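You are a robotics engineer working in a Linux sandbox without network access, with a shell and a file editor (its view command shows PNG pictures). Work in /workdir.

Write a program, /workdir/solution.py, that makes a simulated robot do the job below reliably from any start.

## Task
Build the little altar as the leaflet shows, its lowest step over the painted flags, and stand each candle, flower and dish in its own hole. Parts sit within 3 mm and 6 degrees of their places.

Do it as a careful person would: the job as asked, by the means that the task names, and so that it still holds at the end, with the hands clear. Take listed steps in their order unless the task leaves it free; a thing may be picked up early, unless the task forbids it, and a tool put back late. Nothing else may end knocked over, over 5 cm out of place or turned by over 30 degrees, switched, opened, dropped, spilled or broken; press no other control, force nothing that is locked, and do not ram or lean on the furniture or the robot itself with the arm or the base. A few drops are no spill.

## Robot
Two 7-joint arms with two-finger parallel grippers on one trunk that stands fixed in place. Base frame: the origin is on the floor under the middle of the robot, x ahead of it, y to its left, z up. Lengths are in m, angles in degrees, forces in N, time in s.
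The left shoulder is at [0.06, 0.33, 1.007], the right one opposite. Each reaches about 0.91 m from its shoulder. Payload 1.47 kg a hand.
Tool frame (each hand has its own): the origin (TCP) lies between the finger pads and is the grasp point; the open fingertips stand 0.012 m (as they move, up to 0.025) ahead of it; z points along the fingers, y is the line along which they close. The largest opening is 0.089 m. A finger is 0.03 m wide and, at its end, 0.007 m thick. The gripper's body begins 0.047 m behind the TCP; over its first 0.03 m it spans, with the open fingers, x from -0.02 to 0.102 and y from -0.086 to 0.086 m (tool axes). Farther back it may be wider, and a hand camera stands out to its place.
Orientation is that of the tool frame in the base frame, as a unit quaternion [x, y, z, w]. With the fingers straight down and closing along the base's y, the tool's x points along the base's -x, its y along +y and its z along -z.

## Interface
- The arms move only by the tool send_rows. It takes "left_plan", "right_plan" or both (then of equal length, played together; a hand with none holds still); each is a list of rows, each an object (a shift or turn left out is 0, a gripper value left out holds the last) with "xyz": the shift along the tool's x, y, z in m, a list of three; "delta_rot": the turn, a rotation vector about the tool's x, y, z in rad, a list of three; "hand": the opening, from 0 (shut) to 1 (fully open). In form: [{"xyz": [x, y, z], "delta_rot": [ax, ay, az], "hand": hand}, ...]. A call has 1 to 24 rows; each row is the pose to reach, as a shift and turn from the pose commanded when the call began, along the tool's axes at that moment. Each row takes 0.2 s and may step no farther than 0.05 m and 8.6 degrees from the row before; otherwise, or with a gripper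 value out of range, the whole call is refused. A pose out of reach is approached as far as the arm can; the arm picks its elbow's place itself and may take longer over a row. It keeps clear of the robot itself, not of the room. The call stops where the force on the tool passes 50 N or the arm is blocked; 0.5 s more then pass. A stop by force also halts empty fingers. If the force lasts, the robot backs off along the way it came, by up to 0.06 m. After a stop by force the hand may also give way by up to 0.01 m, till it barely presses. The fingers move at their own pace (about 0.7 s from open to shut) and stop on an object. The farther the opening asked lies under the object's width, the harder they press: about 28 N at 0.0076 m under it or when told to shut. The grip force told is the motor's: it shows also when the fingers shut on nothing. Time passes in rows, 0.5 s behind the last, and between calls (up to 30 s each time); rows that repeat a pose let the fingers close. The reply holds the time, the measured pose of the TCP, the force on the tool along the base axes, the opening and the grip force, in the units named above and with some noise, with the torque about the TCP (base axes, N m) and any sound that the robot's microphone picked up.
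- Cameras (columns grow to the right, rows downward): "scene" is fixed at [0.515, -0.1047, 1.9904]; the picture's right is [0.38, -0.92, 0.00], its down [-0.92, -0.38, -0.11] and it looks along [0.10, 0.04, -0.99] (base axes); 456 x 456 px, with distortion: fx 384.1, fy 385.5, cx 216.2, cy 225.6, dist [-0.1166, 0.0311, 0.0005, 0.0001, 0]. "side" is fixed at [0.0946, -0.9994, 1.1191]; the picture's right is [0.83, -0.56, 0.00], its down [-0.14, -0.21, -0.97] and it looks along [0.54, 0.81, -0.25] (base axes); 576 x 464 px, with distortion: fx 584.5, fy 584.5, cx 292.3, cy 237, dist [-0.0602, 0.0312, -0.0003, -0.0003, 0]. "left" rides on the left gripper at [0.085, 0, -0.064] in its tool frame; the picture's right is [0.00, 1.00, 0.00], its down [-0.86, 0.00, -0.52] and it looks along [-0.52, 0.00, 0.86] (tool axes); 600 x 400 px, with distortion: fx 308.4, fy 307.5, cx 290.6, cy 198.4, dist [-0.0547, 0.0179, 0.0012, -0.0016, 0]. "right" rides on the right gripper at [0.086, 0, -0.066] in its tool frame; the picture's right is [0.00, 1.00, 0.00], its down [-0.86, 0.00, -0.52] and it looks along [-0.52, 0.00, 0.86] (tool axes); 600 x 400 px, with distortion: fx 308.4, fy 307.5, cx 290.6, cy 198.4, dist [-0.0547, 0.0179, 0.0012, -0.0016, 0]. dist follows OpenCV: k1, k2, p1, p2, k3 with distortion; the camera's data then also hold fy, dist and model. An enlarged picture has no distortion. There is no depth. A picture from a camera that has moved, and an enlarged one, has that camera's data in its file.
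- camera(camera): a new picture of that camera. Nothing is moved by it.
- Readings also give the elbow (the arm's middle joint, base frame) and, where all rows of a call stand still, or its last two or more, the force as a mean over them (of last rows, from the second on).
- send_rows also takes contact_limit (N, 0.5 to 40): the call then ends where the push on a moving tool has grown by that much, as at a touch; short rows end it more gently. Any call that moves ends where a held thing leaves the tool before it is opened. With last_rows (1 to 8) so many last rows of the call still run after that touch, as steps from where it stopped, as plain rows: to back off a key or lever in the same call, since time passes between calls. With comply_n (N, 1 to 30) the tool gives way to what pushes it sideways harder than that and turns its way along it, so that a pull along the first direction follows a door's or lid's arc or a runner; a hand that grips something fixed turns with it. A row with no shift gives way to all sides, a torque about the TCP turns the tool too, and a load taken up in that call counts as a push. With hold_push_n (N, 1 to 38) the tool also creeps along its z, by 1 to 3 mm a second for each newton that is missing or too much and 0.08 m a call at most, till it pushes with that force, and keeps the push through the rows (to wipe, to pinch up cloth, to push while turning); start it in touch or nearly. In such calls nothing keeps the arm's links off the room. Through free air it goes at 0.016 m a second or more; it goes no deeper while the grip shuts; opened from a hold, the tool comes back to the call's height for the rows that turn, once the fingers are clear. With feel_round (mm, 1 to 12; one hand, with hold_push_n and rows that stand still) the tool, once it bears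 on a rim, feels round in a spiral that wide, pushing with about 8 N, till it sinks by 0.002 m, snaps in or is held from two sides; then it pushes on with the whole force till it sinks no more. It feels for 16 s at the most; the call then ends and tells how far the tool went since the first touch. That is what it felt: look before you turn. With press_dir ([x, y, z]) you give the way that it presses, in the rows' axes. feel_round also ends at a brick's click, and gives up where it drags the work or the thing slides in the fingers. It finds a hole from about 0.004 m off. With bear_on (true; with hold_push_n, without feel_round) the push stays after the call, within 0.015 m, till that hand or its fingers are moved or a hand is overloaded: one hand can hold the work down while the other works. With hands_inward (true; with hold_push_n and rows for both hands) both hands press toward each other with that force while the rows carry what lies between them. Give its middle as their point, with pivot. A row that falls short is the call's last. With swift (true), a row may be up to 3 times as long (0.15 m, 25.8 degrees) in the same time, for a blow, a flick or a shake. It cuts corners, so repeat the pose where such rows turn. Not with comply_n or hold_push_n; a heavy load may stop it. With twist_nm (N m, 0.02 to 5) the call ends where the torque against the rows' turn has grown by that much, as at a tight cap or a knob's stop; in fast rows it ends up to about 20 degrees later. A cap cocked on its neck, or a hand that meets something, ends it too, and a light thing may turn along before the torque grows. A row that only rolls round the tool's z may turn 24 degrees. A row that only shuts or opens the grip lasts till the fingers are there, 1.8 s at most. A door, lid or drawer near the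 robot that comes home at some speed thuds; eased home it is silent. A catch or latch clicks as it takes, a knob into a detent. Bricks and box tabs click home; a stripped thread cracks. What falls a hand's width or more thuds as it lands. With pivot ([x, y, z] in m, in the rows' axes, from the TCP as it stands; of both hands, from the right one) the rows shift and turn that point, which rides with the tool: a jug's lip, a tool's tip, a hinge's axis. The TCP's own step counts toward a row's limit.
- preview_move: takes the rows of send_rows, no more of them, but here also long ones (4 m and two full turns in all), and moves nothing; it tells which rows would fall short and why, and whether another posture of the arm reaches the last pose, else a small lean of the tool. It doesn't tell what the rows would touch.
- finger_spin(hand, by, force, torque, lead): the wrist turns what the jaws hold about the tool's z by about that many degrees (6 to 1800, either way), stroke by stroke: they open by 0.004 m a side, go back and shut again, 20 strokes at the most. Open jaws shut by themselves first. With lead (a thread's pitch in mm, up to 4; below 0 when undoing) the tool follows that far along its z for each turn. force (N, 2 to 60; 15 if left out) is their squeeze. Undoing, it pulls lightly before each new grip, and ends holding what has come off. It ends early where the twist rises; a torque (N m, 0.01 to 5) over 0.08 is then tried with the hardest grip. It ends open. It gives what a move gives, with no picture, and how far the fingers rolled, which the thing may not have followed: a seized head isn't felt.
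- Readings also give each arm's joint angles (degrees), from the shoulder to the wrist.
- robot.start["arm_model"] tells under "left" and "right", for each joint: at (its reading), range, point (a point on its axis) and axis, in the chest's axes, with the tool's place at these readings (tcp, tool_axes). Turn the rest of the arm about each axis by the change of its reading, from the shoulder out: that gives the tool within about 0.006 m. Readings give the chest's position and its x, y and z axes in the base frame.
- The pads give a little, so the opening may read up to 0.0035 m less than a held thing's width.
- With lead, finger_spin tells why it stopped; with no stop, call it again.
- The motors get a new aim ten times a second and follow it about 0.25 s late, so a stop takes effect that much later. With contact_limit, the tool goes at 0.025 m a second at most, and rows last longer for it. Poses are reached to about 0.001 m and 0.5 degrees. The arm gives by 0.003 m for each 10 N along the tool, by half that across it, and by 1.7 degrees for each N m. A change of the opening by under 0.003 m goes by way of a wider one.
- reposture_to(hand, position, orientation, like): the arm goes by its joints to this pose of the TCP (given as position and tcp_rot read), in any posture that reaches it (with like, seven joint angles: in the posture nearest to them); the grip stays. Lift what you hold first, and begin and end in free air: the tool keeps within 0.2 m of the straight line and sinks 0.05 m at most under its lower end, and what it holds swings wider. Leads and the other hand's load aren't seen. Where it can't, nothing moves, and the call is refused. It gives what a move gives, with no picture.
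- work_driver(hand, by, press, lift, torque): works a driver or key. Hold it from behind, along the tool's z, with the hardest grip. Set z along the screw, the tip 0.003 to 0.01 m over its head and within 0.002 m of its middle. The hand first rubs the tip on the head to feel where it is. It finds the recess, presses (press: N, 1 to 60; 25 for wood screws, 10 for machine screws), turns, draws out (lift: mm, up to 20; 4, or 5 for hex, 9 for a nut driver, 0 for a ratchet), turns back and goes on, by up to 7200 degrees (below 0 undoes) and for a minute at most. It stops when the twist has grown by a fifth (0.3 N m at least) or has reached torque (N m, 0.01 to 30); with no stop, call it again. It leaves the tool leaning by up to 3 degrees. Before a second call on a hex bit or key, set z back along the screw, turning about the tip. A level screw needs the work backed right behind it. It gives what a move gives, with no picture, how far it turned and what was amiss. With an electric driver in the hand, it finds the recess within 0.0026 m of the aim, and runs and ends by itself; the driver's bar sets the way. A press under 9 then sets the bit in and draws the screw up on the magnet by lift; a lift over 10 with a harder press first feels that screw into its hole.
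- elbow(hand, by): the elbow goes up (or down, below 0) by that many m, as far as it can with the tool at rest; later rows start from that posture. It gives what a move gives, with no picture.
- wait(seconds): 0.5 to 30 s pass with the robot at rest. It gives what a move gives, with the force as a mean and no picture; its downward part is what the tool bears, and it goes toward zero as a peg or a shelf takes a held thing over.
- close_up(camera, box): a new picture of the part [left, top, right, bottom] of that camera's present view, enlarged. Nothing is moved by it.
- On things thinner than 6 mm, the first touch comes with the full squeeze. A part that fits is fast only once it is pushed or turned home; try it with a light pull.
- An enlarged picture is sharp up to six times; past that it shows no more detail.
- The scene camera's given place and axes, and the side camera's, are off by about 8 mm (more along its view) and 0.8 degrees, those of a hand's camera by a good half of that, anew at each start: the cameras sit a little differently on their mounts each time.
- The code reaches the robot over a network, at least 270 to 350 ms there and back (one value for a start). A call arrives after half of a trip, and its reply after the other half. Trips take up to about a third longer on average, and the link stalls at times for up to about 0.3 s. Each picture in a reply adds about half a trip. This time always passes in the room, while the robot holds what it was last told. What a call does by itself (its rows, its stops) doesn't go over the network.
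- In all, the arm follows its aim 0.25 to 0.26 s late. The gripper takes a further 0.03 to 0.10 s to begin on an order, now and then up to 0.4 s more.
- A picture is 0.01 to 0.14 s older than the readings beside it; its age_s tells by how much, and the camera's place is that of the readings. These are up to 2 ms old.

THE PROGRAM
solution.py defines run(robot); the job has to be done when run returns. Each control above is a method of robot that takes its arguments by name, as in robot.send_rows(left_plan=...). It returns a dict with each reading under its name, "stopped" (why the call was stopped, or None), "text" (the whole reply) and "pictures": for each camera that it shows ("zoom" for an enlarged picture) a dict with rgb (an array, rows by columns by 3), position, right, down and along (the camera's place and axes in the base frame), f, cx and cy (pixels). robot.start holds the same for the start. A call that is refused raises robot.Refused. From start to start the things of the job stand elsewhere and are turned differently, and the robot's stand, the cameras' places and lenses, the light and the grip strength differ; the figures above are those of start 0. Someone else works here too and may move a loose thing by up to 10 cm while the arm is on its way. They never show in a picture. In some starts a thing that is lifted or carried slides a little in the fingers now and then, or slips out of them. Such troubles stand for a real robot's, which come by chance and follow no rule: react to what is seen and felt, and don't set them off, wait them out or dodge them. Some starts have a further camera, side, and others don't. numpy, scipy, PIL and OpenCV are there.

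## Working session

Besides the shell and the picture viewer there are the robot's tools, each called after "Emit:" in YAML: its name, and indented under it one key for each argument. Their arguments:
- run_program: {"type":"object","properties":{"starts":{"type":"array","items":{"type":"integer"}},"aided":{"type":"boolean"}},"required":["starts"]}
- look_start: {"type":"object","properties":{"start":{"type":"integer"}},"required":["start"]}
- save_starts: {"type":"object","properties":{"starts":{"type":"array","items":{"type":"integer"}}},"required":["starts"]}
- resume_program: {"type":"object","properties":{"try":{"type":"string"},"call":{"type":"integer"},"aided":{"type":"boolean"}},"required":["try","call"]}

Start 0 reads:
clock: 0.0
left_position: [0.3814, 0.0888, 1.0703]
left_tcp_rot: [0.0, 1.0, 0.0, 0.0]
left_contact_force: [0.1, -0.6, -0.5]
left_ft_torque: [0.01, -0.04, -0.01]
left_grip_width: 0.089
left_grip_force: 0.2
left_joint angles: [49.6, -15.3, -11.0, 115.5, -3.0, 79.5, -140.4]
left_elbow: [0.0488, 0.3557, 1.3027]
right_position: [0.3238, -0.6311, 1.0469]
right_tcp_rot: [0.0, 1.0, 0.0, 0.0]
right_contact_force: [0.7, 0.4, -0.2]
right_ft_torque: [0.04, 0.02, -0.01]
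right_grip_width: 0.0889
right_grip_force: 0.1
right_joint angles: [-46.4, -15.3, -2.1, 119.6, -0.6, 75.7, 131.7]
right_elbow: [0.0394, -0.31, 1.3034]
chest position: [-0.0, 0.0001, 1.007]
chest axes: [[1.0, 0.0, 0.0], [0.0, 1.0, 0.0], [0.0, 0.0, 1.0]]
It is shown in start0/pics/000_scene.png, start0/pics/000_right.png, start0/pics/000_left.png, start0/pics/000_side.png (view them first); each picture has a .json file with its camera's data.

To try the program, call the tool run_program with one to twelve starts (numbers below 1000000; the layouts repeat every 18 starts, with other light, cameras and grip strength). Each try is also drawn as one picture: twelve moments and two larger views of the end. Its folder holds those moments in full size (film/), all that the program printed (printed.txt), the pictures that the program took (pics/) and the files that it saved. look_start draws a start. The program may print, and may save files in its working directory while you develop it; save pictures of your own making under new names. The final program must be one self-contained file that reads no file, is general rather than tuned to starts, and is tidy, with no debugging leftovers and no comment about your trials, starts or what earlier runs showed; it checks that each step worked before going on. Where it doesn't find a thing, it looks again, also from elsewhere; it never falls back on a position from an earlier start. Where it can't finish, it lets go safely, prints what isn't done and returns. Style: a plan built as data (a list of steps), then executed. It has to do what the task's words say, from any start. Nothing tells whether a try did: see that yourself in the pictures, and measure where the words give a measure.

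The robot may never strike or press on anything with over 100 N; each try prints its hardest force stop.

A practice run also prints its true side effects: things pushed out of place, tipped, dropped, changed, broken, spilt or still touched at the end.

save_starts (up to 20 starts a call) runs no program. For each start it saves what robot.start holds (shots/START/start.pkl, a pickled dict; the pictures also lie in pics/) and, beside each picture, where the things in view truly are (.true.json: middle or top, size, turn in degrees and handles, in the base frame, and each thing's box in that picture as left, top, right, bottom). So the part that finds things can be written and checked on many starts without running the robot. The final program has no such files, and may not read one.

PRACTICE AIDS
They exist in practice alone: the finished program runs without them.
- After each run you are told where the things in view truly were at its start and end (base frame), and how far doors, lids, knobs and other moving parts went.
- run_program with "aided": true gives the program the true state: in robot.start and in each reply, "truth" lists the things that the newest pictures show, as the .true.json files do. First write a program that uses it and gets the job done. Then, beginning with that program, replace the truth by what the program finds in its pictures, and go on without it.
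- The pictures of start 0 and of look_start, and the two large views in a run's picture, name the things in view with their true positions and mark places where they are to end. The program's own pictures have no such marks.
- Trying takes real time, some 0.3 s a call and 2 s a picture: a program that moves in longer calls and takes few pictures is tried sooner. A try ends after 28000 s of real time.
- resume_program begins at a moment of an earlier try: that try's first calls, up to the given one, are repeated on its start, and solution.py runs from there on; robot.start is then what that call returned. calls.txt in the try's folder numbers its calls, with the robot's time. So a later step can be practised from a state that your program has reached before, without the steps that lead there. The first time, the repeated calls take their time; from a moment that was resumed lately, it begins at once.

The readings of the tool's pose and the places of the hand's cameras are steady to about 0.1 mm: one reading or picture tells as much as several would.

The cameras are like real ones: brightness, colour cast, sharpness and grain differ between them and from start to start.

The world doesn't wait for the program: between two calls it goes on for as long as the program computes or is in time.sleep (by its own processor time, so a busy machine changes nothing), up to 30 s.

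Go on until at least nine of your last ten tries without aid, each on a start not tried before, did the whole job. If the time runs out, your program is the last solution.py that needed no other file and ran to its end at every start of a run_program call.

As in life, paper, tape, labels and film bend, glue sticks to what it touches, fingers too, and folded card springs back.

```bash
cd /workdir; ls -laR . | head -60; cat start0/pics/*.json | head -150; nproc; free -g; python3 -c "import numpy, scipy, cv2, PIL; print(numpy.__version__, scipy.__version__, cv2.__version__, PIL.__version__)"; python3 --version
```

```text
.:
total 16
drwxr-xr-x  4 agent agent 4096 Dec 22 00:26 .
drwxr-xr-x 22 root  root  4096 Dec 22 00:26 ..
drwxr-xr-x  2 agent agent 4096 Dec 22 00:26 pics
drwxr-xr-x  3 agent agent 4096 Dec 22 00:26 start0

./pics:
total 8
drwxr-xr-x 2 agent agent 4096 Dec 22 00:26 .
drwxr-xr-x 4 agent agent 4096 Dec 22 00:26 ..

./start0:
total 12
drwxr-xr-x 3 agent agent 4096 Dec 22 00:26 .
drwxr-xr-x 4 agent agent 4096 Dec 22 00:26 ..
drwxr-xr-x 2 agent agent 4096 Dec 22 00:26 pics

./start0/pics:
total 1260
drwxr-xr-x 2 agent agent   4096 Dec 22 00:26 .
drwxr-xr-x 3 agent agent   4096 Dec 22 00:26 ..
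-rw-r--r-- 1 agent agent    271 Jan  1  1970 000_left.json
-rw-r--r-- 1 agent agent 311809 Jan  1  1970 000_left.png
-rw-r--r-- 1 agent agent    274 Jan  1  1970 000_right.json
-rw-r--r-- 1 agent agent 278797 Jan  1  1970 000_right.png
-rw-r--r-- 1 agent agent    275 Jan  1  1970 000_scene.json
-rw-r--r-- 1 agent agent 306470 Jan  1  1970 000_scene.png
-rw-r--r-- 1 agent agent    276 Jan  1  1970 000_side.json
-rw-r--r-- 1 agent agent 357815 Jan  1  1970 000_side.png
{"position": [0.2963, 0.0879, 1.1338], "right": [0.0002, 1.0, 0.0012], "down": [0.8554, -0.0008, 0.518], "along": [0.518, 0.001, -0.8554], "f": 308.4, "cx": 290.6, "cy": 198.4, "fy": 307.5, "dist": [-0.0547, 0.0179, 0.0012, -0.0016, 0], "model": "radial", "age_s": 0.047}{"position": [0.2373, -0.6318, 1.1134], "right": [0.0001, 1.0, 0.001], "down": [0.8557, -0.0006, 0.5176], "along": [0.5176, 0.0009, -0.8557], "f": 308.4, "cx": 290.6, "cy": 198.4, "fy": 307.5, "dist": [-0.0547, 0.0179, 0.0012, -0.0016, 0], "model": "radial", "age_s": 0.029}{"position": [0.515, -0.1047, 1.9904], "right": [0.383, -0.9237, 0.0], "down": [-0.9186, -0.3809, -0.1055], "along": [0.0975, 0.0404, -0.9944], "f": 384.1, "cx": 216.2, "cy": 225.6, "fy": 385.5, "dist": [-0.1166, 0.0311, 0.0005, 0.0001, 0], "model": "radial", "age_s": 0.039}{"position": [0.0946, -0.9994, 1.1191], "right": [0.8316, -0.5553, 0.0], "down": [-0.1394, -0.2088, -0.968], "along": [0.5375, 0.805, -0.251], "f": 584.5, "cx": 292.3, "cy": 237.0, "fy": 584.5, "dist": [-0.0602, 0.0312, -0.0003, -0.0003, 0], "model": "radial", "age_s": 0.038}2
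               total        used        free      shared  buff/cache   available
Mem:               3           0           3           0           0           3
Swap:              0           0           0
2.3.5 1.16.1 4.12.0 12.3.0
Python 3.13.15
```

View /workdir/start0/pics/000_scene.png

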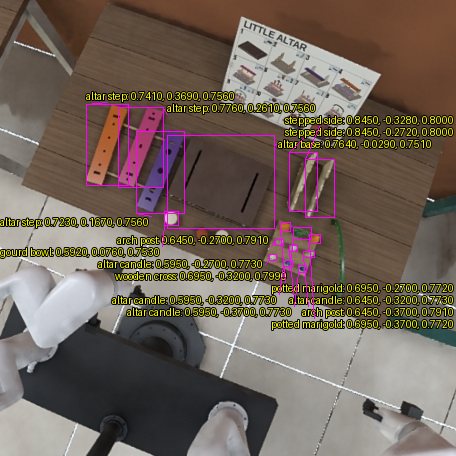

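View /workdir/start0/pics/000_right.png

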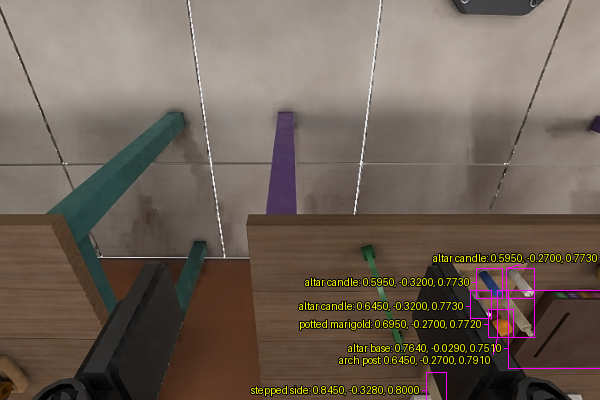

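View /workdir/start0/pics/000_left.png

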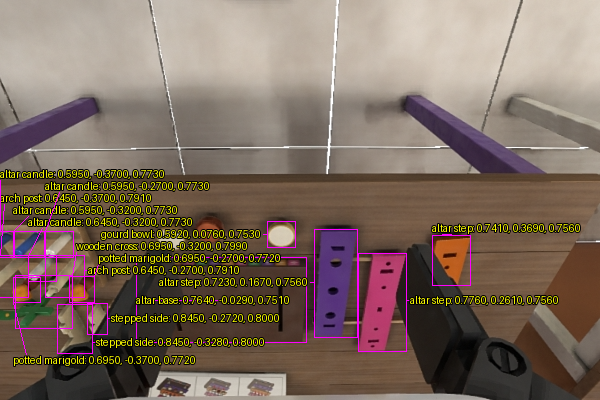

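View /workdir/start0/pics/000_side.png

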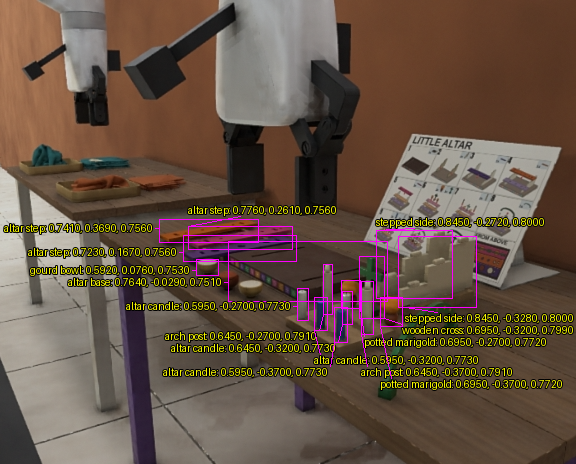

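Emit:
save_starts:
  starts: [0,1,2,3,4,5,6,7,8,9,10,11,12,13,14,15,16,17]

```text
shots/0: start.pkl, pics/000_scene.true.json, pics/000_right.true.json, pics/000_left.true.json, pics/000_side.true.json
shots/1: start.pkl, pics/000_scene.true.json, pics/000_right.true.json, pics/000_left.true.json, pics/000_side.true.json
shots/2: start.pkl, pics/000_scene.true.json, pics/000_right.true.json, pics/000_left.true.json, pics/000_side.true.json
shots/3: start.pkl, pics/000_scene.true.json, pics/000_right.true.json, pics/000_left.true.json, pics/000_side.true.json
shots/4: start.pkl, pics/000_scene.true.json, pics/000_right.true.json, pics/000_left.true.json, pics/000_side.true.json
shots/5: start.pkl, pics/000_scene.true.json, pics/000_right.true.json, pics/000_left.true.json, pics/000_side.true.json
shots/6: start.pkl, pics/000_scene.true.json, pics/000_right.true.json, pics/000_left.true.json, pics/000_side.true.json
shots/7: start.pkl, pics/000_scene.true.json, pics/000_right.true.json, pics/000_left.true.json, pics/000_side.true.json
shots/8: start.pkl, pics/000_scene.true.json, pics/000_right.true.json, pics/000_left.true.json, pics/000_side.true.json
shots/9: start.pkl, pics/000_scene.true.json, pics/000_right.true.json, pics/000_left.true.json, pics/000_side.true.json
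shots/10: start.pkl, pics/000_scene.true.json, pics/000_right.true.json, pics/000_left.true.json, pics/000_side.true.json
shots/11: start.pkl, pics/000_scene.true.json, pics/000_right.true.json, pics/000_left.true.json, pics/000_side.true.json
shots/12: start.pkl, pics/000_scene.true.json, pics/000_right.true.json, pics/000_left.true.json, pics/000_side.true.json
shots/13: start.pkl, pics/000_scene.true.json, pics/000_right.true.json, pics/000_left.true.json, pics/000_side.true.json
shots/14: start.pkl, pics/000_scene.true.json, pics/000_right.true.json, pics/000_left.true.json, pics/000_side.true.json
shots/15: start.pkl, pics/000_scene.true.json, pics/000_right.true.json, pics/000_left.true.json, pics/000_side.true.json
shots/16: start.pkl, pics/000_scene.true.json, pics/000_right.true.json, pics/000_left.true.json, pics/000_side.true.json
shots/17: start.pkl, pics/000_scene.true.json, pics/000_right.true.json, pics/000_left.true.json, pics/000_side.true.json
```

```bash
cd /workdir; ls -la shots/0 shots/0/pics; cat shots/0/pics/000_scene.true.json; echo; python3 -c "
import pickle
d=pickle.load(open('shots/0/start.pkl','rb'))
for k,v in d.items():
    if k=='pictures':
        for c,p in v.items(): print(c,{a:(b if a!='rgb' else b.shape) for a,b in p.items()})
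    else: print(k,':',v)
"
```

```text
shots/0:
total 2816
drwxr-xr-x  3 agent agent    4096 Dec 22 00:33 .
drwxr-xr-x 20 agent agent    4096 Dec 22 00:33 ..
drwxr-xr-x  2 agent agent    4096 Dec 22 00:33 pics
-rw-r--r--  1 agent agent 2871106 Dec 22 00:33 start.pkl

shots/0/pics:
total 1236
drwxr-xr-x 2 agent agent   4096 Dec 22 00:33 .
drwxr-xr-x 3 agent agent   4096 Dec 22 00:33 ..
-rw-r--r-- 1 agent agent    271 Jan  1  1970 000_left.json
-rw-r--r-- 1 agent agent 298539 Jan  1  1970 000_left.png
-rw-r--r-- 1 agent agent   2761 Jan  1  1970 000_left.true.json
-rw-r--r-- 1 agent agent    274 Jan  1  1970 000_right.json
-rw-r--r-- 1 agent agent 282267 Jan  1  1970 000_right.png
-rw-r--r-- 1 agent agent   2519 Jan  1  1970 000_right.true.json
-rw-r--r-- 1 agent agent    275 Jan  1  1970 000_scene.json
-rw-r--r-- 1 agent agent 291567 Jan  1  1970 000_scene.png
-rw-r--r-- 1 agent agent   2779 Jan  1  1970 000_scene.true.json
-rw-r--r-- 1 agent agent    276 Jan  1  1970 000_side.json
-rw-r--r-- 1 agent agent 347218 Jan  1  1970 000_side.png
-rw-r--r-- 1 agent agent   2780 Jan  1  1970 000_side.true.json
{"time_s": 0.0, "things": [{"name": "altar base", "centre": [0.764, -0.029, 0.751], "size": [0.29, 0.21, 0.022], "yaw": -91.0, "tilt": 0, "foot_top_z": [0.74, 0.762], "box": [167, 135, 274, 228]}, {"name": "stepped side", "centre": [0.845, -0.272, 0.8], "size": [0.008, 0.18, 0.116], "yaw": -90.0, "tilt": 0, "foot_top_z": [0.742, 0.858], "box": [289, 152, 317, 211]}, {"name": "stepped side", "centre": [0.845, -0.328, 0.8], "size": [0.008, 0.18, 0.116], "yaw": -90.0, "tilt": 0, "foot_top_z": [0.742, 0.858], "box": [305, 159, 334, 217]}, {"name": "altar step", "centre": [0.723, 0.167, 0.756], "size": [0.27, 0.056, 0.008], "yaw": 0.0, "tilt": 0, "foot_top_z": [0.752, 0.76], "box":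 [136, 131, 184, 213]}, {"name": "altar step", "centre": [0.741, 0.369, 0.756], "size": [0.27, 0.056, 0.008], "yaw": 5.0, "tilt": 0, "foot_top_z": [0.752, 0.76], "box": [86, 104, 128, 185]}, {"name": "altar step", "centre": [0.776, 0.261, 0.756], "size": [0.27, 0.056, 0.008], "yaw": 2.0, "tilt": 0, "foot_top_z": [0.752, 0.76], "box": [118, 107, 163, 187]}, {"name": "wooden cross", "centre": [0.695, -0.32, 0.799], "size": [0.054, 0.02, 0.11], "yaw": -90.0, "tilt": 0, "foot_top_z": [0.744, 0.854], "box": [293, 227, 311, 239]}, {"name": "arch post", "centre": [0.645, -0.27, 0.791], "size": [0.016, 0.016, 0.094], "yaw": -90.0, "tilt": 0, "foot_top_z": [0.744, 0.838], "box": [275, 239, 283, 245]}, {"name": "potted marigold", "centre": [0.695, -0.27, 0.772], "size": [0.031, 0.031, 0.057], "yaw": -90.0, "tilt": 0, "foot_top_z": [0.744, 0.801], "box": [280, 222, 290, 231]}, {"name": "altar candle", "centre": [0.645, -0.32, 0.773], "size": [0.019, 0.019, 0.058], "yaw": -90.0, "tilt": 0, "foot_top_z": [0.744, 0.802], "box": [289, 245, 297, 251]}, {"name": "altar candle", "centre": [0.595, -0.32, 0.773], "size": [0.019, 0.019, 0.058], "yaw": -90.0, "tilt": 0, "foot_top_z": [0.744, 0.802], "box": [283, 260, 292, 266]}, {"name": "gourd bowl", "centre": [0.592, 0.076, 0.753], "size": [0.044, 0.044, 0.026], "yaw": -71.0, "tilt": 0, "foot_top_z": [0.74, 0.766], "box": [164, 211, 178, 225]}, {"name": "arch post", "centre": [0.645, -0.37, 0.791], "size": [0.016, 0.016, 0.094], "yaw": -90.0, "tilt": 0, "foot_top_z": [0.744, 0.838], "box": [303, 251, 314, 257]}, {"name": "potted marigold", "centre": [0.695, -0.37, 0.772], "size": [0.031, 0.031, 0.057], "yaw": -90.0, "tilt": 0, "foot_top_z": [0.744, 0.801], "box": [309, 234, 320, 243]}, {"name": "altar candle", "centre": [0.595, -0.27, 0.773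], "size": [0.019, 0.019, 0.058], "yaw": -90.0, "tilt": 0, "foot_top_z": [0.744, 0.802], "box": [269, 254, 276, 260]}, {"name": "altar candle", "centre": [0.595, -0.37, 0.773], "size": [0.019, 0.019, 0.058], "yaw": -90.0, "tilt": 0, "foot_top_z": [0.744, 0.802], "box": [298, 265, 306, 272]}]}
stopped : None
text : clock: 0.0
left_position: [0.3814, 0.0888, 1.0703]
left_tcp_rot: [0.0, 1.0, 0.0, 0.0]
left_contact_force: [0.1, -0.6, -0.5]
left_ft_torque: [0.01, -0.04, -0.01]
left_grip_width: 0.089
left_grip_force: 0.2
left_joint angles: [49.6, -15.3, -11.0, 115.5, -3.0, 79.5, -140.4]
left_elbow: [0.0488, 0.3557, 1.3027]
right_position: [0.3238, -0.6311, 1.0469]
right_tcp_rot: [0.0, 1.0, 0.0, 0.0]
right_contact_force: [0.7, 0.4, -0.2]
right_ft_torque: [0.04, 0.02, -0.01]
right_grip_width: 0.0889
right_grip_force: 0.1
right_joint angles: [-46.4, -15.3, -2.1, 119.6, -0.6, 75.7, 131.7]
right_elbow: [0.0394, -0.31, 1.3034]
chest position: [-0.0, 0.0001, 1.007]
chest axes: [[1.0, 0.0, 0.0], [0.0, 1.0, 0.0], [0.0, 0.0, 1.0]]
clock : 0.0
left_position : [0.3814, 0.0888, 1.0703]
left_tcp_rot : [0.0, 1.0, 0.0, 0.0]
left_contact_force : [0.1, -0.6, -0.5]
left_ft_torque : [0.01, -0.04, -0.01]
left_grip_width : 0.089
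left_grip_force : 0.2
left_joint angles : [49.6, -15.3, -11.0, 115.5, -3.0, 79.5, -140.4]
left_elbow : [0.0488, 0.3557, 1.3027]
right_position : [0.3238, -0.6311, 1.0469]
right_tcp_rot : [0.0, 1.0, 0.0, 0.0]
right_contact_force : [0.7, 0.4, -0.2]
right_ft_torque : [0.04, 0.02, -0.01]
right_grip_width : 0.0889
right_grip_force : 0.1
right_joint angles : [-46.4, -15.3, -2.1, 119.6, -0.6, 75.7, 131.7]
right_elbow : [0.0394, -0.31, 1.3034]
chest position : [-0.0, 0.0001, 1.007]
chest axes : [[1.0, 0.0, 0.0], [0.0, 1.0, 0.0], [0.0, 0.0, 1.0]]
scene {'position': array([ 0.515 , -0.1047,  1.9904]), 'right': array([ 0.383 , -0.9237,  0.    ]), 'down': array([-0.9186, -0.3809, -0.1055]), 'along': array([ 0.0975,  0.0404, -0.9944]), 'f': 384.1, 'cx': 216.2, 'cy': 225.6, 'fy': 385.5, 'dist': array([-1.166e-01,  3.110e-02,  5.000e-04,  1.000e-04,  0.000e+00]), 'model': 'radial', 'age_s': 0.039, 'rgb': (456, 456, 3)}
right {'position': array([ 0.2373, -0.6318,  1.1134]), 'right': array([1.e-04, 1.e+00, 1.e-03]), 'down': array([ 8.557e-01, -6.000e-04,  5.176e-01]), 'along': array([ 0.5176,  0.0009, -0.8557]), 'f': 308.4, 'cx': 290.6, 'cy': 198.4, 'fy': 307.5, 'dist': array([-0.0547,  0.0179,  0.0012, -0.0016,  0.    ]), 'model': 'radial', 'age_s': 0.029, 'rgb': (400, 600, 3)}
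left {'position': array([0.2963, 0.0879, 1.1338]), 'right': array([2.0e-04, 1.0e+00, 1.2e-03]), 'down': array([ 8.554e-01, -8.000e-04,  5.180e-01]), 'along': array([ 0.518 ,  0.001 , -0.8554]), 'f': 308.4, 'cx': 290.6, 'cy': 198.4, 'fy': 307.5, 'dist': array([-0.0547,  0.0179,  0.0012, -0.0016,  0.    ]), 'model': 'radial', 'age_s': 0.047, 'rgb': (400, 600, 3)}
side {'position': array([ 0.0946, -0.9994,  1.1191]), 'right': array([ 0.8316, -0.5553,  0.    ]), 'down': array([-0.1394, -0.2088, -0.968 ]), 'along': array([ 0.5375,  0.805 , -0.251 ]), 'f': 584.5, 'cx': 292.3, 'cy': 237.0, 'fy': 584.5, 'dist': array([-0.0602,  0.0312, -0.0003, -0.0003,  0.    ]), 'model': 'radial', 'age_s': 0.038, 'rgb': (464, 576, 3)}
arm_model : {'left': {'at': [49.64, -15.3, -10.99, 115.52, -2.95, 79.52, -140.43], 'range': [[-175.0, 175.0], [-116.0, 118.0], [-175.0, 175.0], [-3.0, 181.0], [-175.0, 175.0], [-95.0, 178.0], [-175.0, 175.0]], 'point': [[0.06, 0.33, 0.0], [0.06, 0.33, 0.0], [0.0099, 0.3889, 0.2826], [0.0497, 0.3575, 0.2962], [0.3228, 0.1371, 0.3101], [0.3228, 0.1371, 0.3101], [0.3814, 0.0887, 0.2131]], 'axis': [[0.0, 0.0, -1.0], [0.762, 0.6476, 0.0], [0.1709, -0.2011, -0.9645], [0.6289, 0.7758, -0.0503], [-0.7581, 0.6263, 0.1818], [0.637, 0.7709, 0.0003], [-0.0003, -0.0002, 1.0]], 'slides': [False, False, False, False, False, False, False], 'tcp': [0.3814, 0.0888, 0.0633], 'tool_axes': [[-1.0, 0.0, -0.0003], [0.0, 1.0, 0.0002], [0.0003, 0.0002, -1.0]]}, 'right': {'at': [-46.42, -15.28, -2.05, 119.61, -0.56, 75.66, 131.74], 'range': [[-175.0, 175.0], [-116.0, 118.0], [-175.0, 175.0], [-3.0, 181.0], [-175.0, 175.0], [-95.0, 178.0], [-175.0, 175.0]], 'point': [[0.06, -0.33, 0.0], [0.06, -0.33, 0.0], [0.0068, -0.2741, 0.2826], [0.0403, -0.312, 0.2965], [0.2734, -0.5744, 0.2867], [0.2734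, -0.5744, 0.2867], [0.324, -0.6312, 0.1898]], 'axis': [[0.0, 0.0, 1.0], [0.7244, 0.6894, 0.0], [-0.1817, 0.1909, 0.9646], [0.7478, 0.6639, 0.0094], [0.645, -0.723, -0.2476], [0.7462, 0.6657, 0.0], [0.0001, -0.0001, -1.0]], 'slides': [False, False, False, False, False, False, False], 'tcp': [0.324, -0.6312, 0.04], 'tool_axes': [[-1.0, 0.0, -0.0001], [0.0, 1.0, -0.0001], [0.0001, -0.0001, -1.0]]}}
```

```bash
cd /workdir; cat > montage.py <<'EOF'
import sys
from PIL import Image, ImageDraw
def montage(paths, out, cols, scale=1.0, crop=None, labels=None):
    ims=[Image.open(p).convert('RGB') for p in paths]
    if crop: ims=[i.crop(crop) for i in ims]
    ims=[i.resize((int(i.width*scale),int(i.height*scale)),Image.LANCZOS) for i in ims]
    w=max(i.width for i in ims); h=max(i.height for i in ims)
    rows=(len(ims)+cols-1)//cols
    M=Image.new('RGB',(w*cols,h*rows))
    for k,i in enumerate(ims):
        M.paste(i,((k%cols)*w,(k//cols)*h))
        ImageDraw.Draw(M).text(((k%cols)*w+3,(k//cols)*h+3),labels[k] if labels else str(k),fill=(255,255,0))
    M.save(out)
if __name__=='__main__':
    montage(sys.argv[4:],sys.argv[1],int(sys.argv[2]),float(sys.argv[3]),labels=[p.split('/')[-1] for p in sys.argv[4:]])
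EOF
mkdir -p v; python3 -c "
from montage import *
montage([f'shots/{i}/pics/000_scene.png' for i in range(9)],'v/m0.png',3,1.2)
montage([f'shots/{i}/pics/000_scene.png' for i in range(9,18)],'v/m1.png',3,1.2)
"
python3 - <<'EOF'
import json,glob
for s in range(18):
    T={}
    for c in ['scene','left','right','side']:
        for t in json.load(open(f'/workdir/shots/{s}/pics/000_{c}.true.json'))['things']:
            T[(t['name'],tuple(t['centre']))]=t
    print('start',s)
    print('  ','; '.join(f"{k[0].split()[-1]} {t['centre'][0]:.3f},{t['centre'][1]:.3f},{t['centre'][2]:.3f} y{t['yaw']:.0f}" for k,t in sorted(T.items())))
EOF
```

```text
start 0
   base 0.764,-0.029,0.751 y-91; candle 0.595,-0.370,0.773 y-90; candle 0.595,-0.320,0.773 y-90; candle 0.595,-0.270,0.773 y-90; candle 0.645,-0.320,0.773 y-90; step 0.723,0.167,0.756 y0; step 0.741,0.369,0.756 y5; step 0.776,0.261,0.756 y2; post 0.645,-0.370,0.791 y-90; post 0.645,-0.270,0.791 y-90; bowl 0.592,0.076,0.753 y-71; marigold 0.695,-0.370,0.772 y-90; marigold 0.695,-0.270,0.772 y-90; side 0.845,-0.328,0.800 y-90; side 0.845,-0.272,0.800 y-90; cross 0.695,-0.320,0.799 y-90
start 1
   base 0.795,-0.028,0.751 y-90; candle 0.595,-0.370,0.773 y-90; candle 0.595,-0.320,0.773 y-90; candle 0.595,-0.270,0.773 y-90; candle 0.645,-0.320,0.773 y-90; step 0.720,0.257,0.756 y5; step 0.740,0.163,0.756 y1; step 0.740,0.347,0.756 y0; post 0.645,-0.370,0.791 y-90; post 0.645,-0.270,0.791 y-90; bowl 0.597,0.074,0.753 y-109; marigold 0.695,-0.370,0.772 y-90; marigold 0.695,-0.270,0.772 y-90; side 0.845,-0.328,0.800 y-90; side 0.845,-0.272,0.800 y-90; cross 0.695,-0.320,0.799 y-90
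start 2
   base 0.796,-0.053,0.751 y-103; candle 0.595,-0.370,0.773 y-90; candle 0.595,-0.320,0.773 y-90; candle 0.595,-0.270,0.773 y-90; candle 0.645,-0.320,0.773 y-90; step 0.683,0.344,0.754 y2; step 0.742,0.174,0.756 y-3; step 0.779,0.260,0.756 y1; post 0.645,-0.370,0.791 y-90; post 0.645,-0.270,0.791 y-90; bowl 0.562,0.067,0.753 y-83; marigold 0.695,-0.370,0.772 y-90; marigold 0.695,-0.270,0.772 y-90; side 0.845,-0.328,0.800 y-90; side 0.845,-0.272,0.800 y-90; cross 0.695,-0.320,0.799 y-90
start 3
   base 0.790,-0.061,0.751 y-92; candle 0.595,-0.370,0.773 y-90; candle 0.595,-0.320,0.773 y-90; candle 0.595,-0.270,0.773 y-90; candle 0.645,-0.320,0.773 y-90; step 0.703,0.343,0.756 y1; step 0.706,0.246,0.756 y1; step 0.737,0.144,0.756 y-1; post 0.645,-0.370,0.791 y-90; post 0.645,-0.270,0.791 y-90; bowl 0.640,0.061,0.753 y-90; marigold 0.695,-0.370,0.772 y-90; marigold 0.695,-0.270,0.772 y-90; side 0.845,-0.328,0.800 y-90; side 0.845,-0.272,0.800 y-90; cross 0.695,-0.320,0.799 y-90
start 4
   base 0.756,-0.061,0.751 y-86; candle 0.595,-0.370,0.773 y-90; candle 0.595,-0.320,0.773 y-90; candle 0.595,-0.270,0.773 y-90; candle 0.645,-0.320,0.773 y-90; step 0.700,0.156,0.756 y-1; step 0.723,0.254,0.756 y3; step 0.740,0.347,0.756 y0; post 0.645,-0.370,0.791 y-90; post 0.645,-0.270,0.791 y-90; bowl 0.558,0.063,0.753 y-84; marigold 0.695,-0.370,0.772 y-90; marigold 0.695,-0.270,0.772 y-90; side 0.845,-0.328,0.800 y-90; side 0.845,-0.272,0.800 y-90; cross 0.695,-0.320,0.799 y-90
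start 5
   base 0.775,-0.053,0.751 y-78; candle 0.595,-0.370,0.773 y-90; candle 0.595,-0.320,0.773 y-90; candle 0.595,-0.270,0.773 y-90; candle 0.645,-0.320,0.773 y-90; step 0.720,0.299,0.756 y-1; step 0.758,0.167,0.756 y4; step 0.760,0.393,0.754 y-4; post 0.645,-0.370,0.791 y-90; post 0.645,-0.270,0.791 y-90; bowl 0.602,0.009,0.753 y-79; marigold 0.695,-0.370,0.772 y-90; marigold 0.695,-0.270,0.772 y-90; side 0.845,-0.328,0.800 y-90; side 0.845,-0.272,0.800 y-90; cross 0.695,-0.320,0.799 y-90
start 6
   base 0.796,-0.059,0.751 y-74; candle 0.595,-0.370,0.773 y-90; candle 0.595,-0.320,0.773 y-90; candle 0.595,-0.270,0.773 y-90; candle 0.645,-0.320,0.773 y-90; step 0.740,0.347,0.756 y0; step 0.755,0.159,0.756 y0; step 0.778,0.248,0.756 y-4; post 0.645,-0.370,0.791 y-90; post 0.645,-0.270,0.791 y-90; bowl 0.593,0.060,0.753 y-71; marigold 0.695,-0.370,0.772 y-90; marigold 0.695,-0.270,0.772 y-90; side 0.845,-0.328,0.800 y-90; side 0.845,-0.272,0.800 y-90; cross 0.695,-0.320,0.799 y-90
start 7
   base 0.745,-0.062,0.751 y-92; candle 0.595,-0.370,0.773 y-90; candle 0.595,-0.320,0.773 y-90; candle 0.595,-0.270,0.773 y-90; candle 0.645,-0.320,0.773 y-90; step 0.705,0.368,0.756 y-1; step 0.744,0.166,0.756 y5; step 0.755,0.258,0.756 y0; post 0.645,-0.370,0.791 y-90; post 0.645,-0.270,0.791 y-90; bowl 0.574,0.074,0.753 y-88; marigold 0.695,-0.370,0.772 y-90; marigold 0.695,-0.270,0.772 y-90; side 0.845,-0.328,0.800 y-90; side 0.845,-0.272,0.800 y-90; cross 0.695,-0.320,0.799 y-90
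start 8
   base 0.742,-0.051,0.751 y-92; candle 0.595,-0.370,0.773 y-90; candle 0.595,-0.320,0.773 y-90; candle 0.595,-0.270,0.773 y-90; candle 0.645,-0.320,0.773 y-90; step 0.686,0.281,0.756 y1; step 0.719,0.174,0.756 y2; step 0.758,0.364,0.756 y-1; post 0.645,-0.370,0.791 y-90; post 0.645,-0.270,0.791 y-90; bowl 0.576,0.095,0.753 y-76; marigold 0.695,-0.370,0.772 y-90; marigold 0.695,-0.270,0.772 y-90; side 0.845,-0.328,0.800 y-90; side 0.845,-0.272,0.800 y-90; cross 0.695,-0.320,0.799 y-90
start 9
   base 0.790,-0.072,0.751 y-94; candle 0.595,-0.370,0.773 y-90; candle 0.595,-0.320,0.773 y-90; candle 0.595,-0.270,0.773 y-90; candle 0.645,-0.320,0.773 y-90; step 0.685,0.164,0.754 y-2; step 0.702,0.254,0.756 y-4; step 0.737,0.369,0.756 y1; post 0.645,-0.370,0.791 y-90; post 0.645,-0.270,0.791 y-90; bowl 0.601,0.089,0.753 y-76; marigold 0.695,-0.370,0.772 y-90; marigold 0.695,-0.270,0.772 y-90; side 0.845,-0.328,0.800 y-90; side 0.845,-0.272,0.800 y-90; cross 0.695,-0.320,0.799 y-90
start 10
   base 0.785,-0.040,0.751 y-75; candle 0.595,-0.370,0.773 y-90; candle 0.595,-0.320,0.773 y-90; candle 0.595,-0.270,0.773 y-90; candle 0.645,-0.320,0.773 y-90; step 0.705,0.267,0.756 y-2; step 0.740,0.173,0.756 y0; step 0.745,0.373,0.756 y0; post 0.645,-0.370,0.791 y-90; post 0.645,-0.270,0.791 y-90; bowl 0.568,0.025,0.753 y-85; marigold 0.695,-0.370,0.772 y-90; marigold 0.695,-0.270,0.772 y-90; side 0.845,-0.328,0.800 y-90; side 0.845,-0.272,0.800 y-90; cross 0.695,-0.320,0.799 y-90
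start 11
   base 0.742,-0.088,0.751 y-91; candle 0.595,-0.370,0.773 y-90; candle 0.595,-0.320,0.773 y-90; candle 0.595,-0.270,0.773 y-90; candle 0.645,-0.320,0.773 y-90; step 0.687,0.249,0.756 y0; step 0.735,0.170,0.756 y-1; step 0.761,0.374,0.756 y3; post 0.645,-0.370,0.791 y-90; post 0.645,-0.270,0.791 y-90; bowl 0.571,0.011,0.753 y-106; marigold 0.695,-0.370,0.772 y-90; marigold 0.695,-0.270,0.772 y-90; side 0.845,-0.328,0.800 y-90; side 0.845,-0.272,0.800 y-90; cross 0.695,-0.320,0.799 y-90
start 12
   base 0.790,-0.064,0.751 y-95; candle 0.595,-0.370,0.773 y-90; candle 0.595,-0.320,0.773 y-90; candle 0.595,-0.270,0.773 y-90; candle 0.645,-0.320,0.773 y-90; step 0.666,0.378,0.756 y-6; step 0.698,0.281,0.756 y3; step 0.741,0.164,0.756 y2; post 0.645,-0.370,0.791 y-90; post 0.645,-0.270,0.791 y-90; bowl 0.608,0.044,0.753 y-84; marigold 0.695,-0.370,0.772 y-90; marigold 0.695,-0.270,0.772 y-90; side 0.845,-0.328,0.800 y-90; side 0.845,-0.272,0.800 y-90; cross 0.695,-0.320,0.799 y-90
start 13
   base 0.759,-0.037,0.751 y-90; candle 0.595,-0.370,0.773 y-90; candle 0.595,-0.320,0.773 y-90; candle 0.595,-0.270,0.773 y-90; candle 0.645,-0.320,0.773 y-90; step 0.701,0.266,0.756 y0; step 0.702,0.164,0.756 y4; step 0.737,0.391,0.754 y5; post 0.645,-0.370,0.791 y-90; post 0.645,-0.270,0.791 y-90; bowl 0.610,0.059,0.753 y-83; marigold 0.695,-0.370,0.772 y-90; marigold 0.695,-0.270,0.772 y-90; side 0.845,-0.328,0.800 y-90; side 0.845,-0.272,0.800 y-90; cross 0.695,-0.320,0.799 y-90
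start 14
   base 0.772,-0.058,0.751 y-77; candle 0.595,-0.370,0.773 y-90; candle 0.595,-0.320,0.773 y-90; candle 0.595,-0.270,0.773 y-90; candle 0.645,-0.320,0.773 y-90; step 0.719,0.170,0.756 y1; step 0.720,0.263,0.756 y2; step 0.736,0.343,0.756 y0; post 0.645,-0.370,0.791 y-90; post 0.645,-0.270,0.791 y-90; bowl 0.588,-0.004,0.753 y-91; marigold 0.695,-0.370,0.772 y-90; marigold 0.695,-0.270,0.772 y-90; side 0.845,-0.328,0.800 y-90; side 0.845,-0.272,0.800 y-90; cross 0.695,-0.320,0.799 y-90
start 15
   base 0.789,-0.062,0.751 y-70; candle 0.595,-0.370,0.773 y-90; candle 0.595,-0.320,0.773 y-90; candle 0.595,-0.270,0.773 y-90; candle 0.645,-0.320,0.773 y-90; step 0.740,0.393,0.754 y-1; step 0.741,0.161,0.756 y1; step 0.758,0.268,0.756 y0; post 0.645,-0.370,0.791 y-90; post 0.645,-0.270,0.791 y-90; bowl 0.585,0.071,0.753 y-76; marigold 0.695,-0.370,0.772 y-90; marigold 0.695,-0.270,0.772 y-90; side 0.845,-0.328,0.800 y-90; side 0.845,-0.272,0.800 y-90; cross 0.695,-0.320,0.799 y-90
start 16
   base 0.807,-0.025,0.751 y-93; candle 0.595,-0.370,0.773 y-90; candle 0.595,-0.320,0.773 y-90; candle 0.595,-0.270,0.773 y-90; candle 0.645,-0.320,0.773 y-90; step 0.722,0.175,0.756 y0; step 0.737,0.285,0.756 y-2; step 0.773,0.373,0.756 y-1; post 0.645,-0.370,0.791 y-90; post 0.645,-0.270,0.791 y-90; bowl 0.598,0.091,0.753 y-119; marigold 0.695,-0.370,0.772 y-90; marigold 0.695,-0.270,0.772 y-90; side 0.845,-0.328,0.800 y-90; side 0.845,-0.272,0.800 y-90; cross 0.695,-0.320,0.799 y-90
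start 17
   base 0.791,-0.053,0.751 y-115; candle 0.595,-0.370,0.773 y-90; candle 0.595,-0.320,0.773 y-90; candle 0.595,-0.270,0.773 y-90; candle 0.645,-0.320,0.773 y-90; step 0.701,0.171,0.756 y2; step 0.701,0.258,0.756 y1; step 0.722,0.371,0.756 y-1; post 0.645,-0.370,0.791 y-90; post 0.645,-0.270,0.791 y-90; bowl 0.590,0.083,0.753 y-86; marigold 0.695,-0.370,0.772 y-90; marigold 0.695,-0.270,0.772 y-90; side 0.845,-0.328,0.800 y-90; side 0.845,-0.272,0.800 y-90; cross 0.695,-0.320,0.799 y-90
```

View /workdir/v/m0.png

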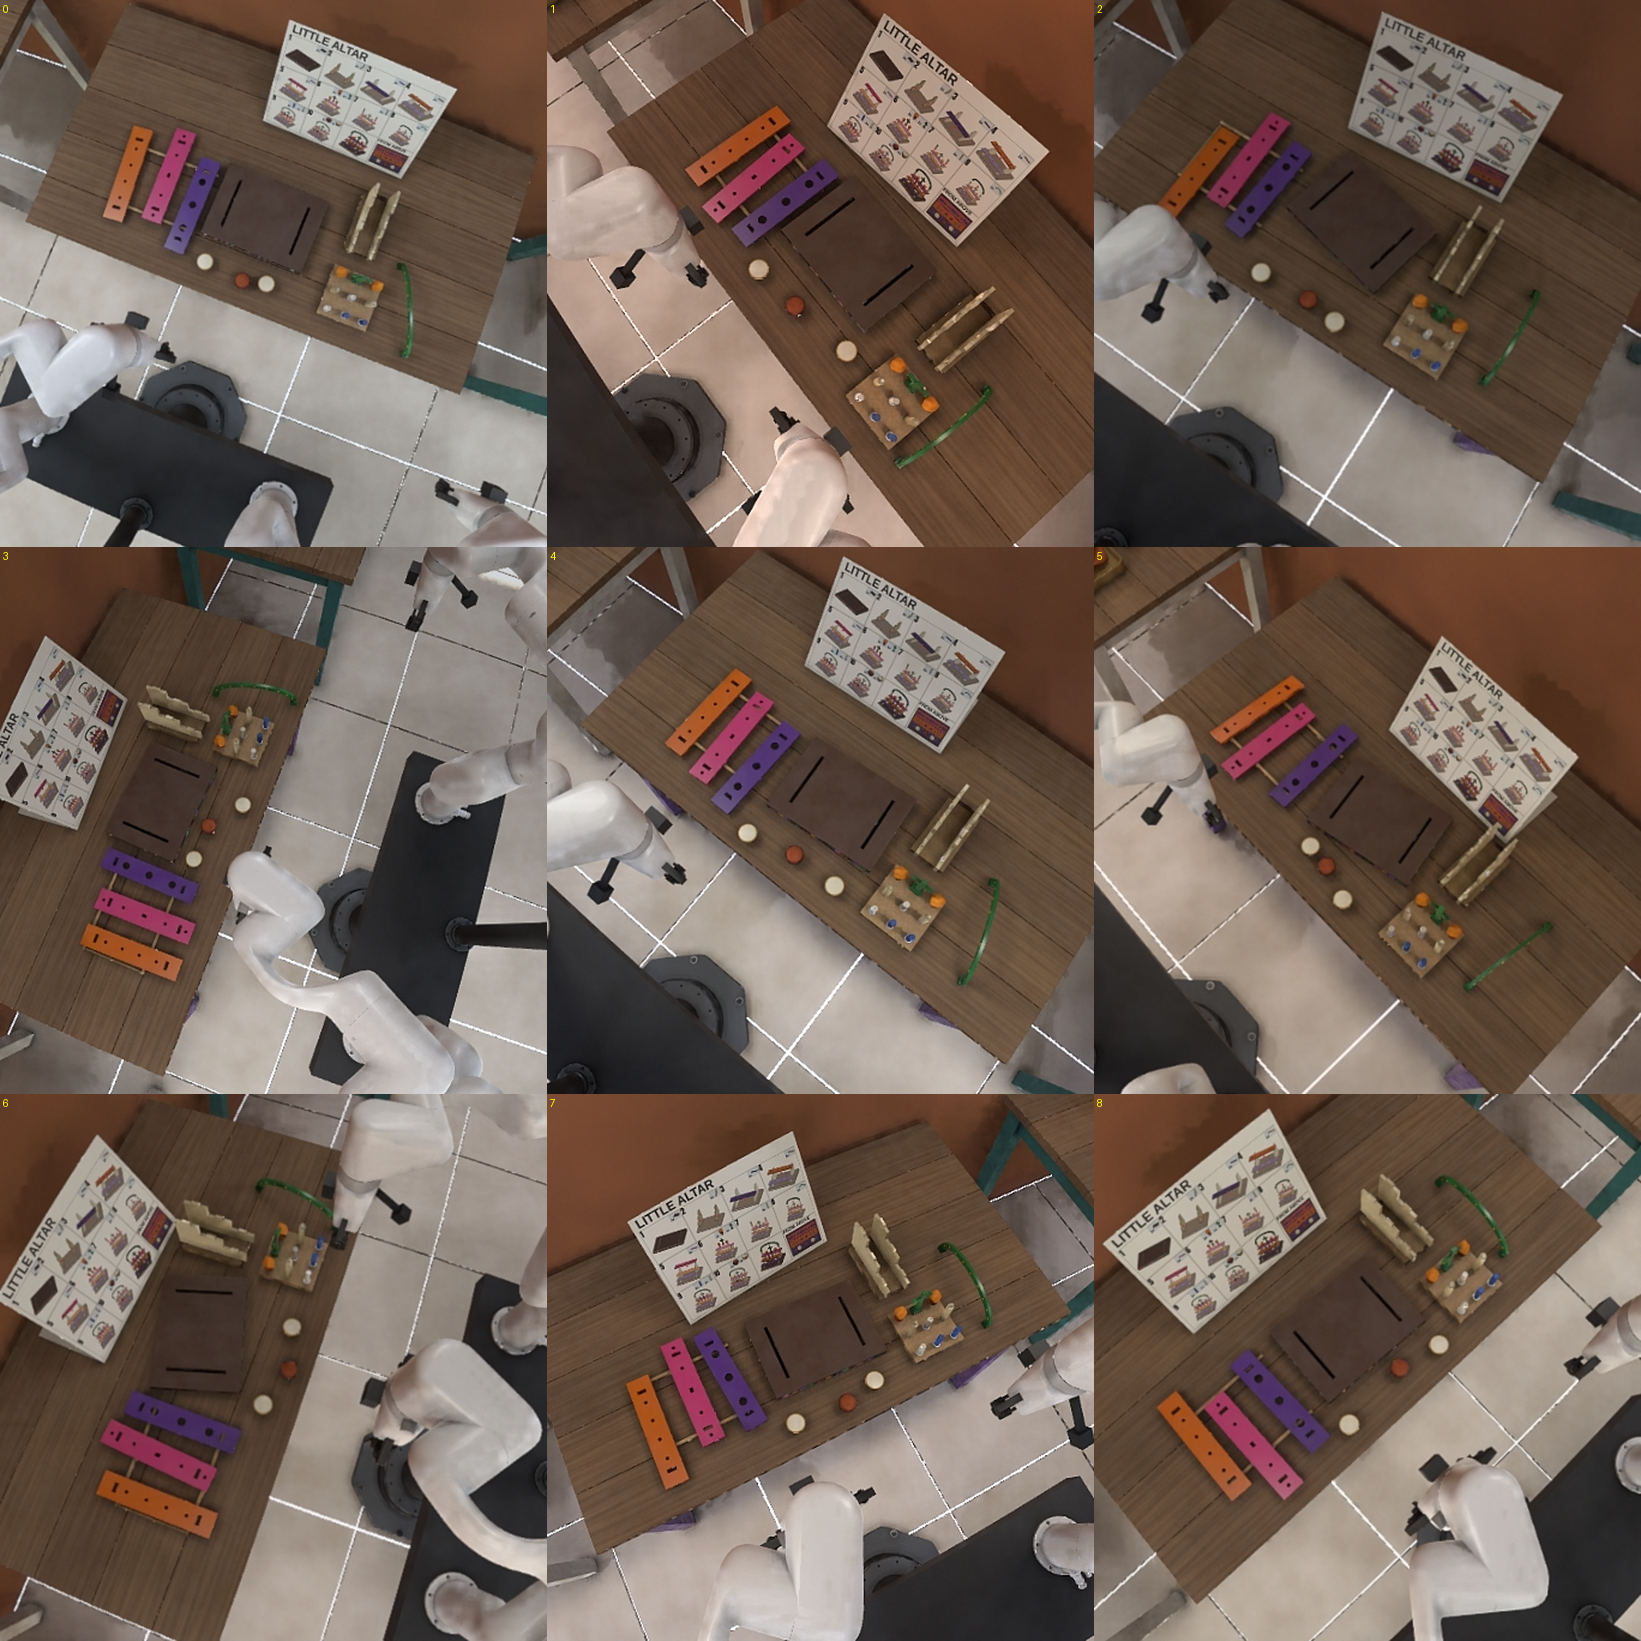

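View /workdir/v/m1.png

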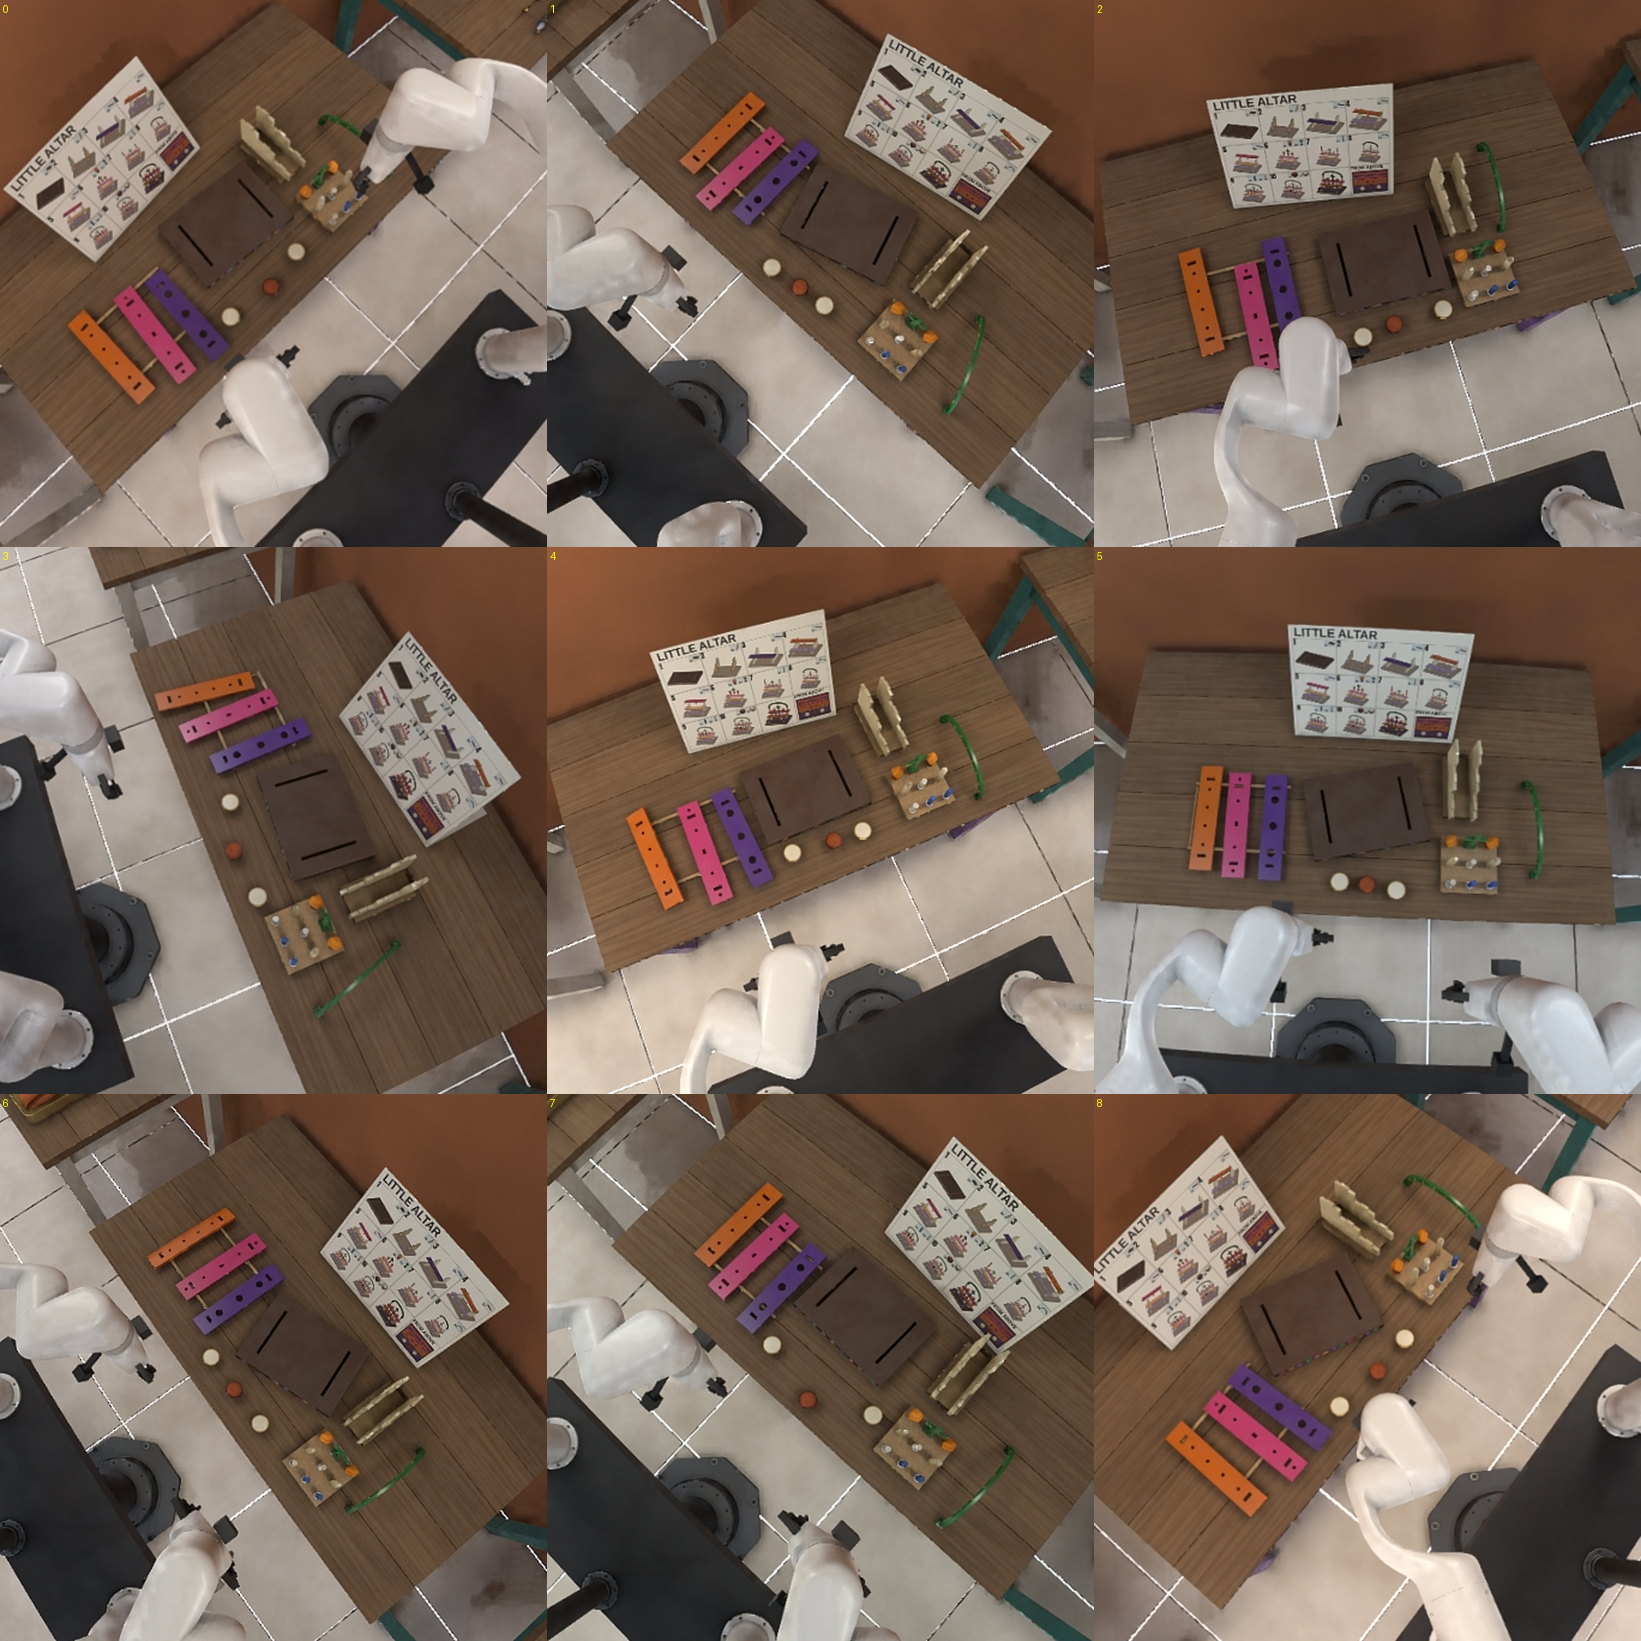

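```bash
cd /workdir; cat > solution.py <<'EOF'
import numpy as np, pickle
def run(robot):
    print(robot.start.get('truth'))
    print([m for m in dir(robot) if not m.startswith('_')])
    for cam,box in [('scene',[215,10,385,155]),('side',[360,125,570,300]),('side',[270,220,490,400]),('side',[150,200,330,320]),('scene',[250,140,360,310]),('scene',[80,95,200,220]),('scene',[155,125,285,250])]:
        r=robot.close_up(camera=cam,box=box)
        print(r['text'])
        for k,p in r['pictures'].items(): print(k,{a:(b if a!='rgb' else b.shape) for a,b in p.items()})
EOF
```

```text
(no output)
```

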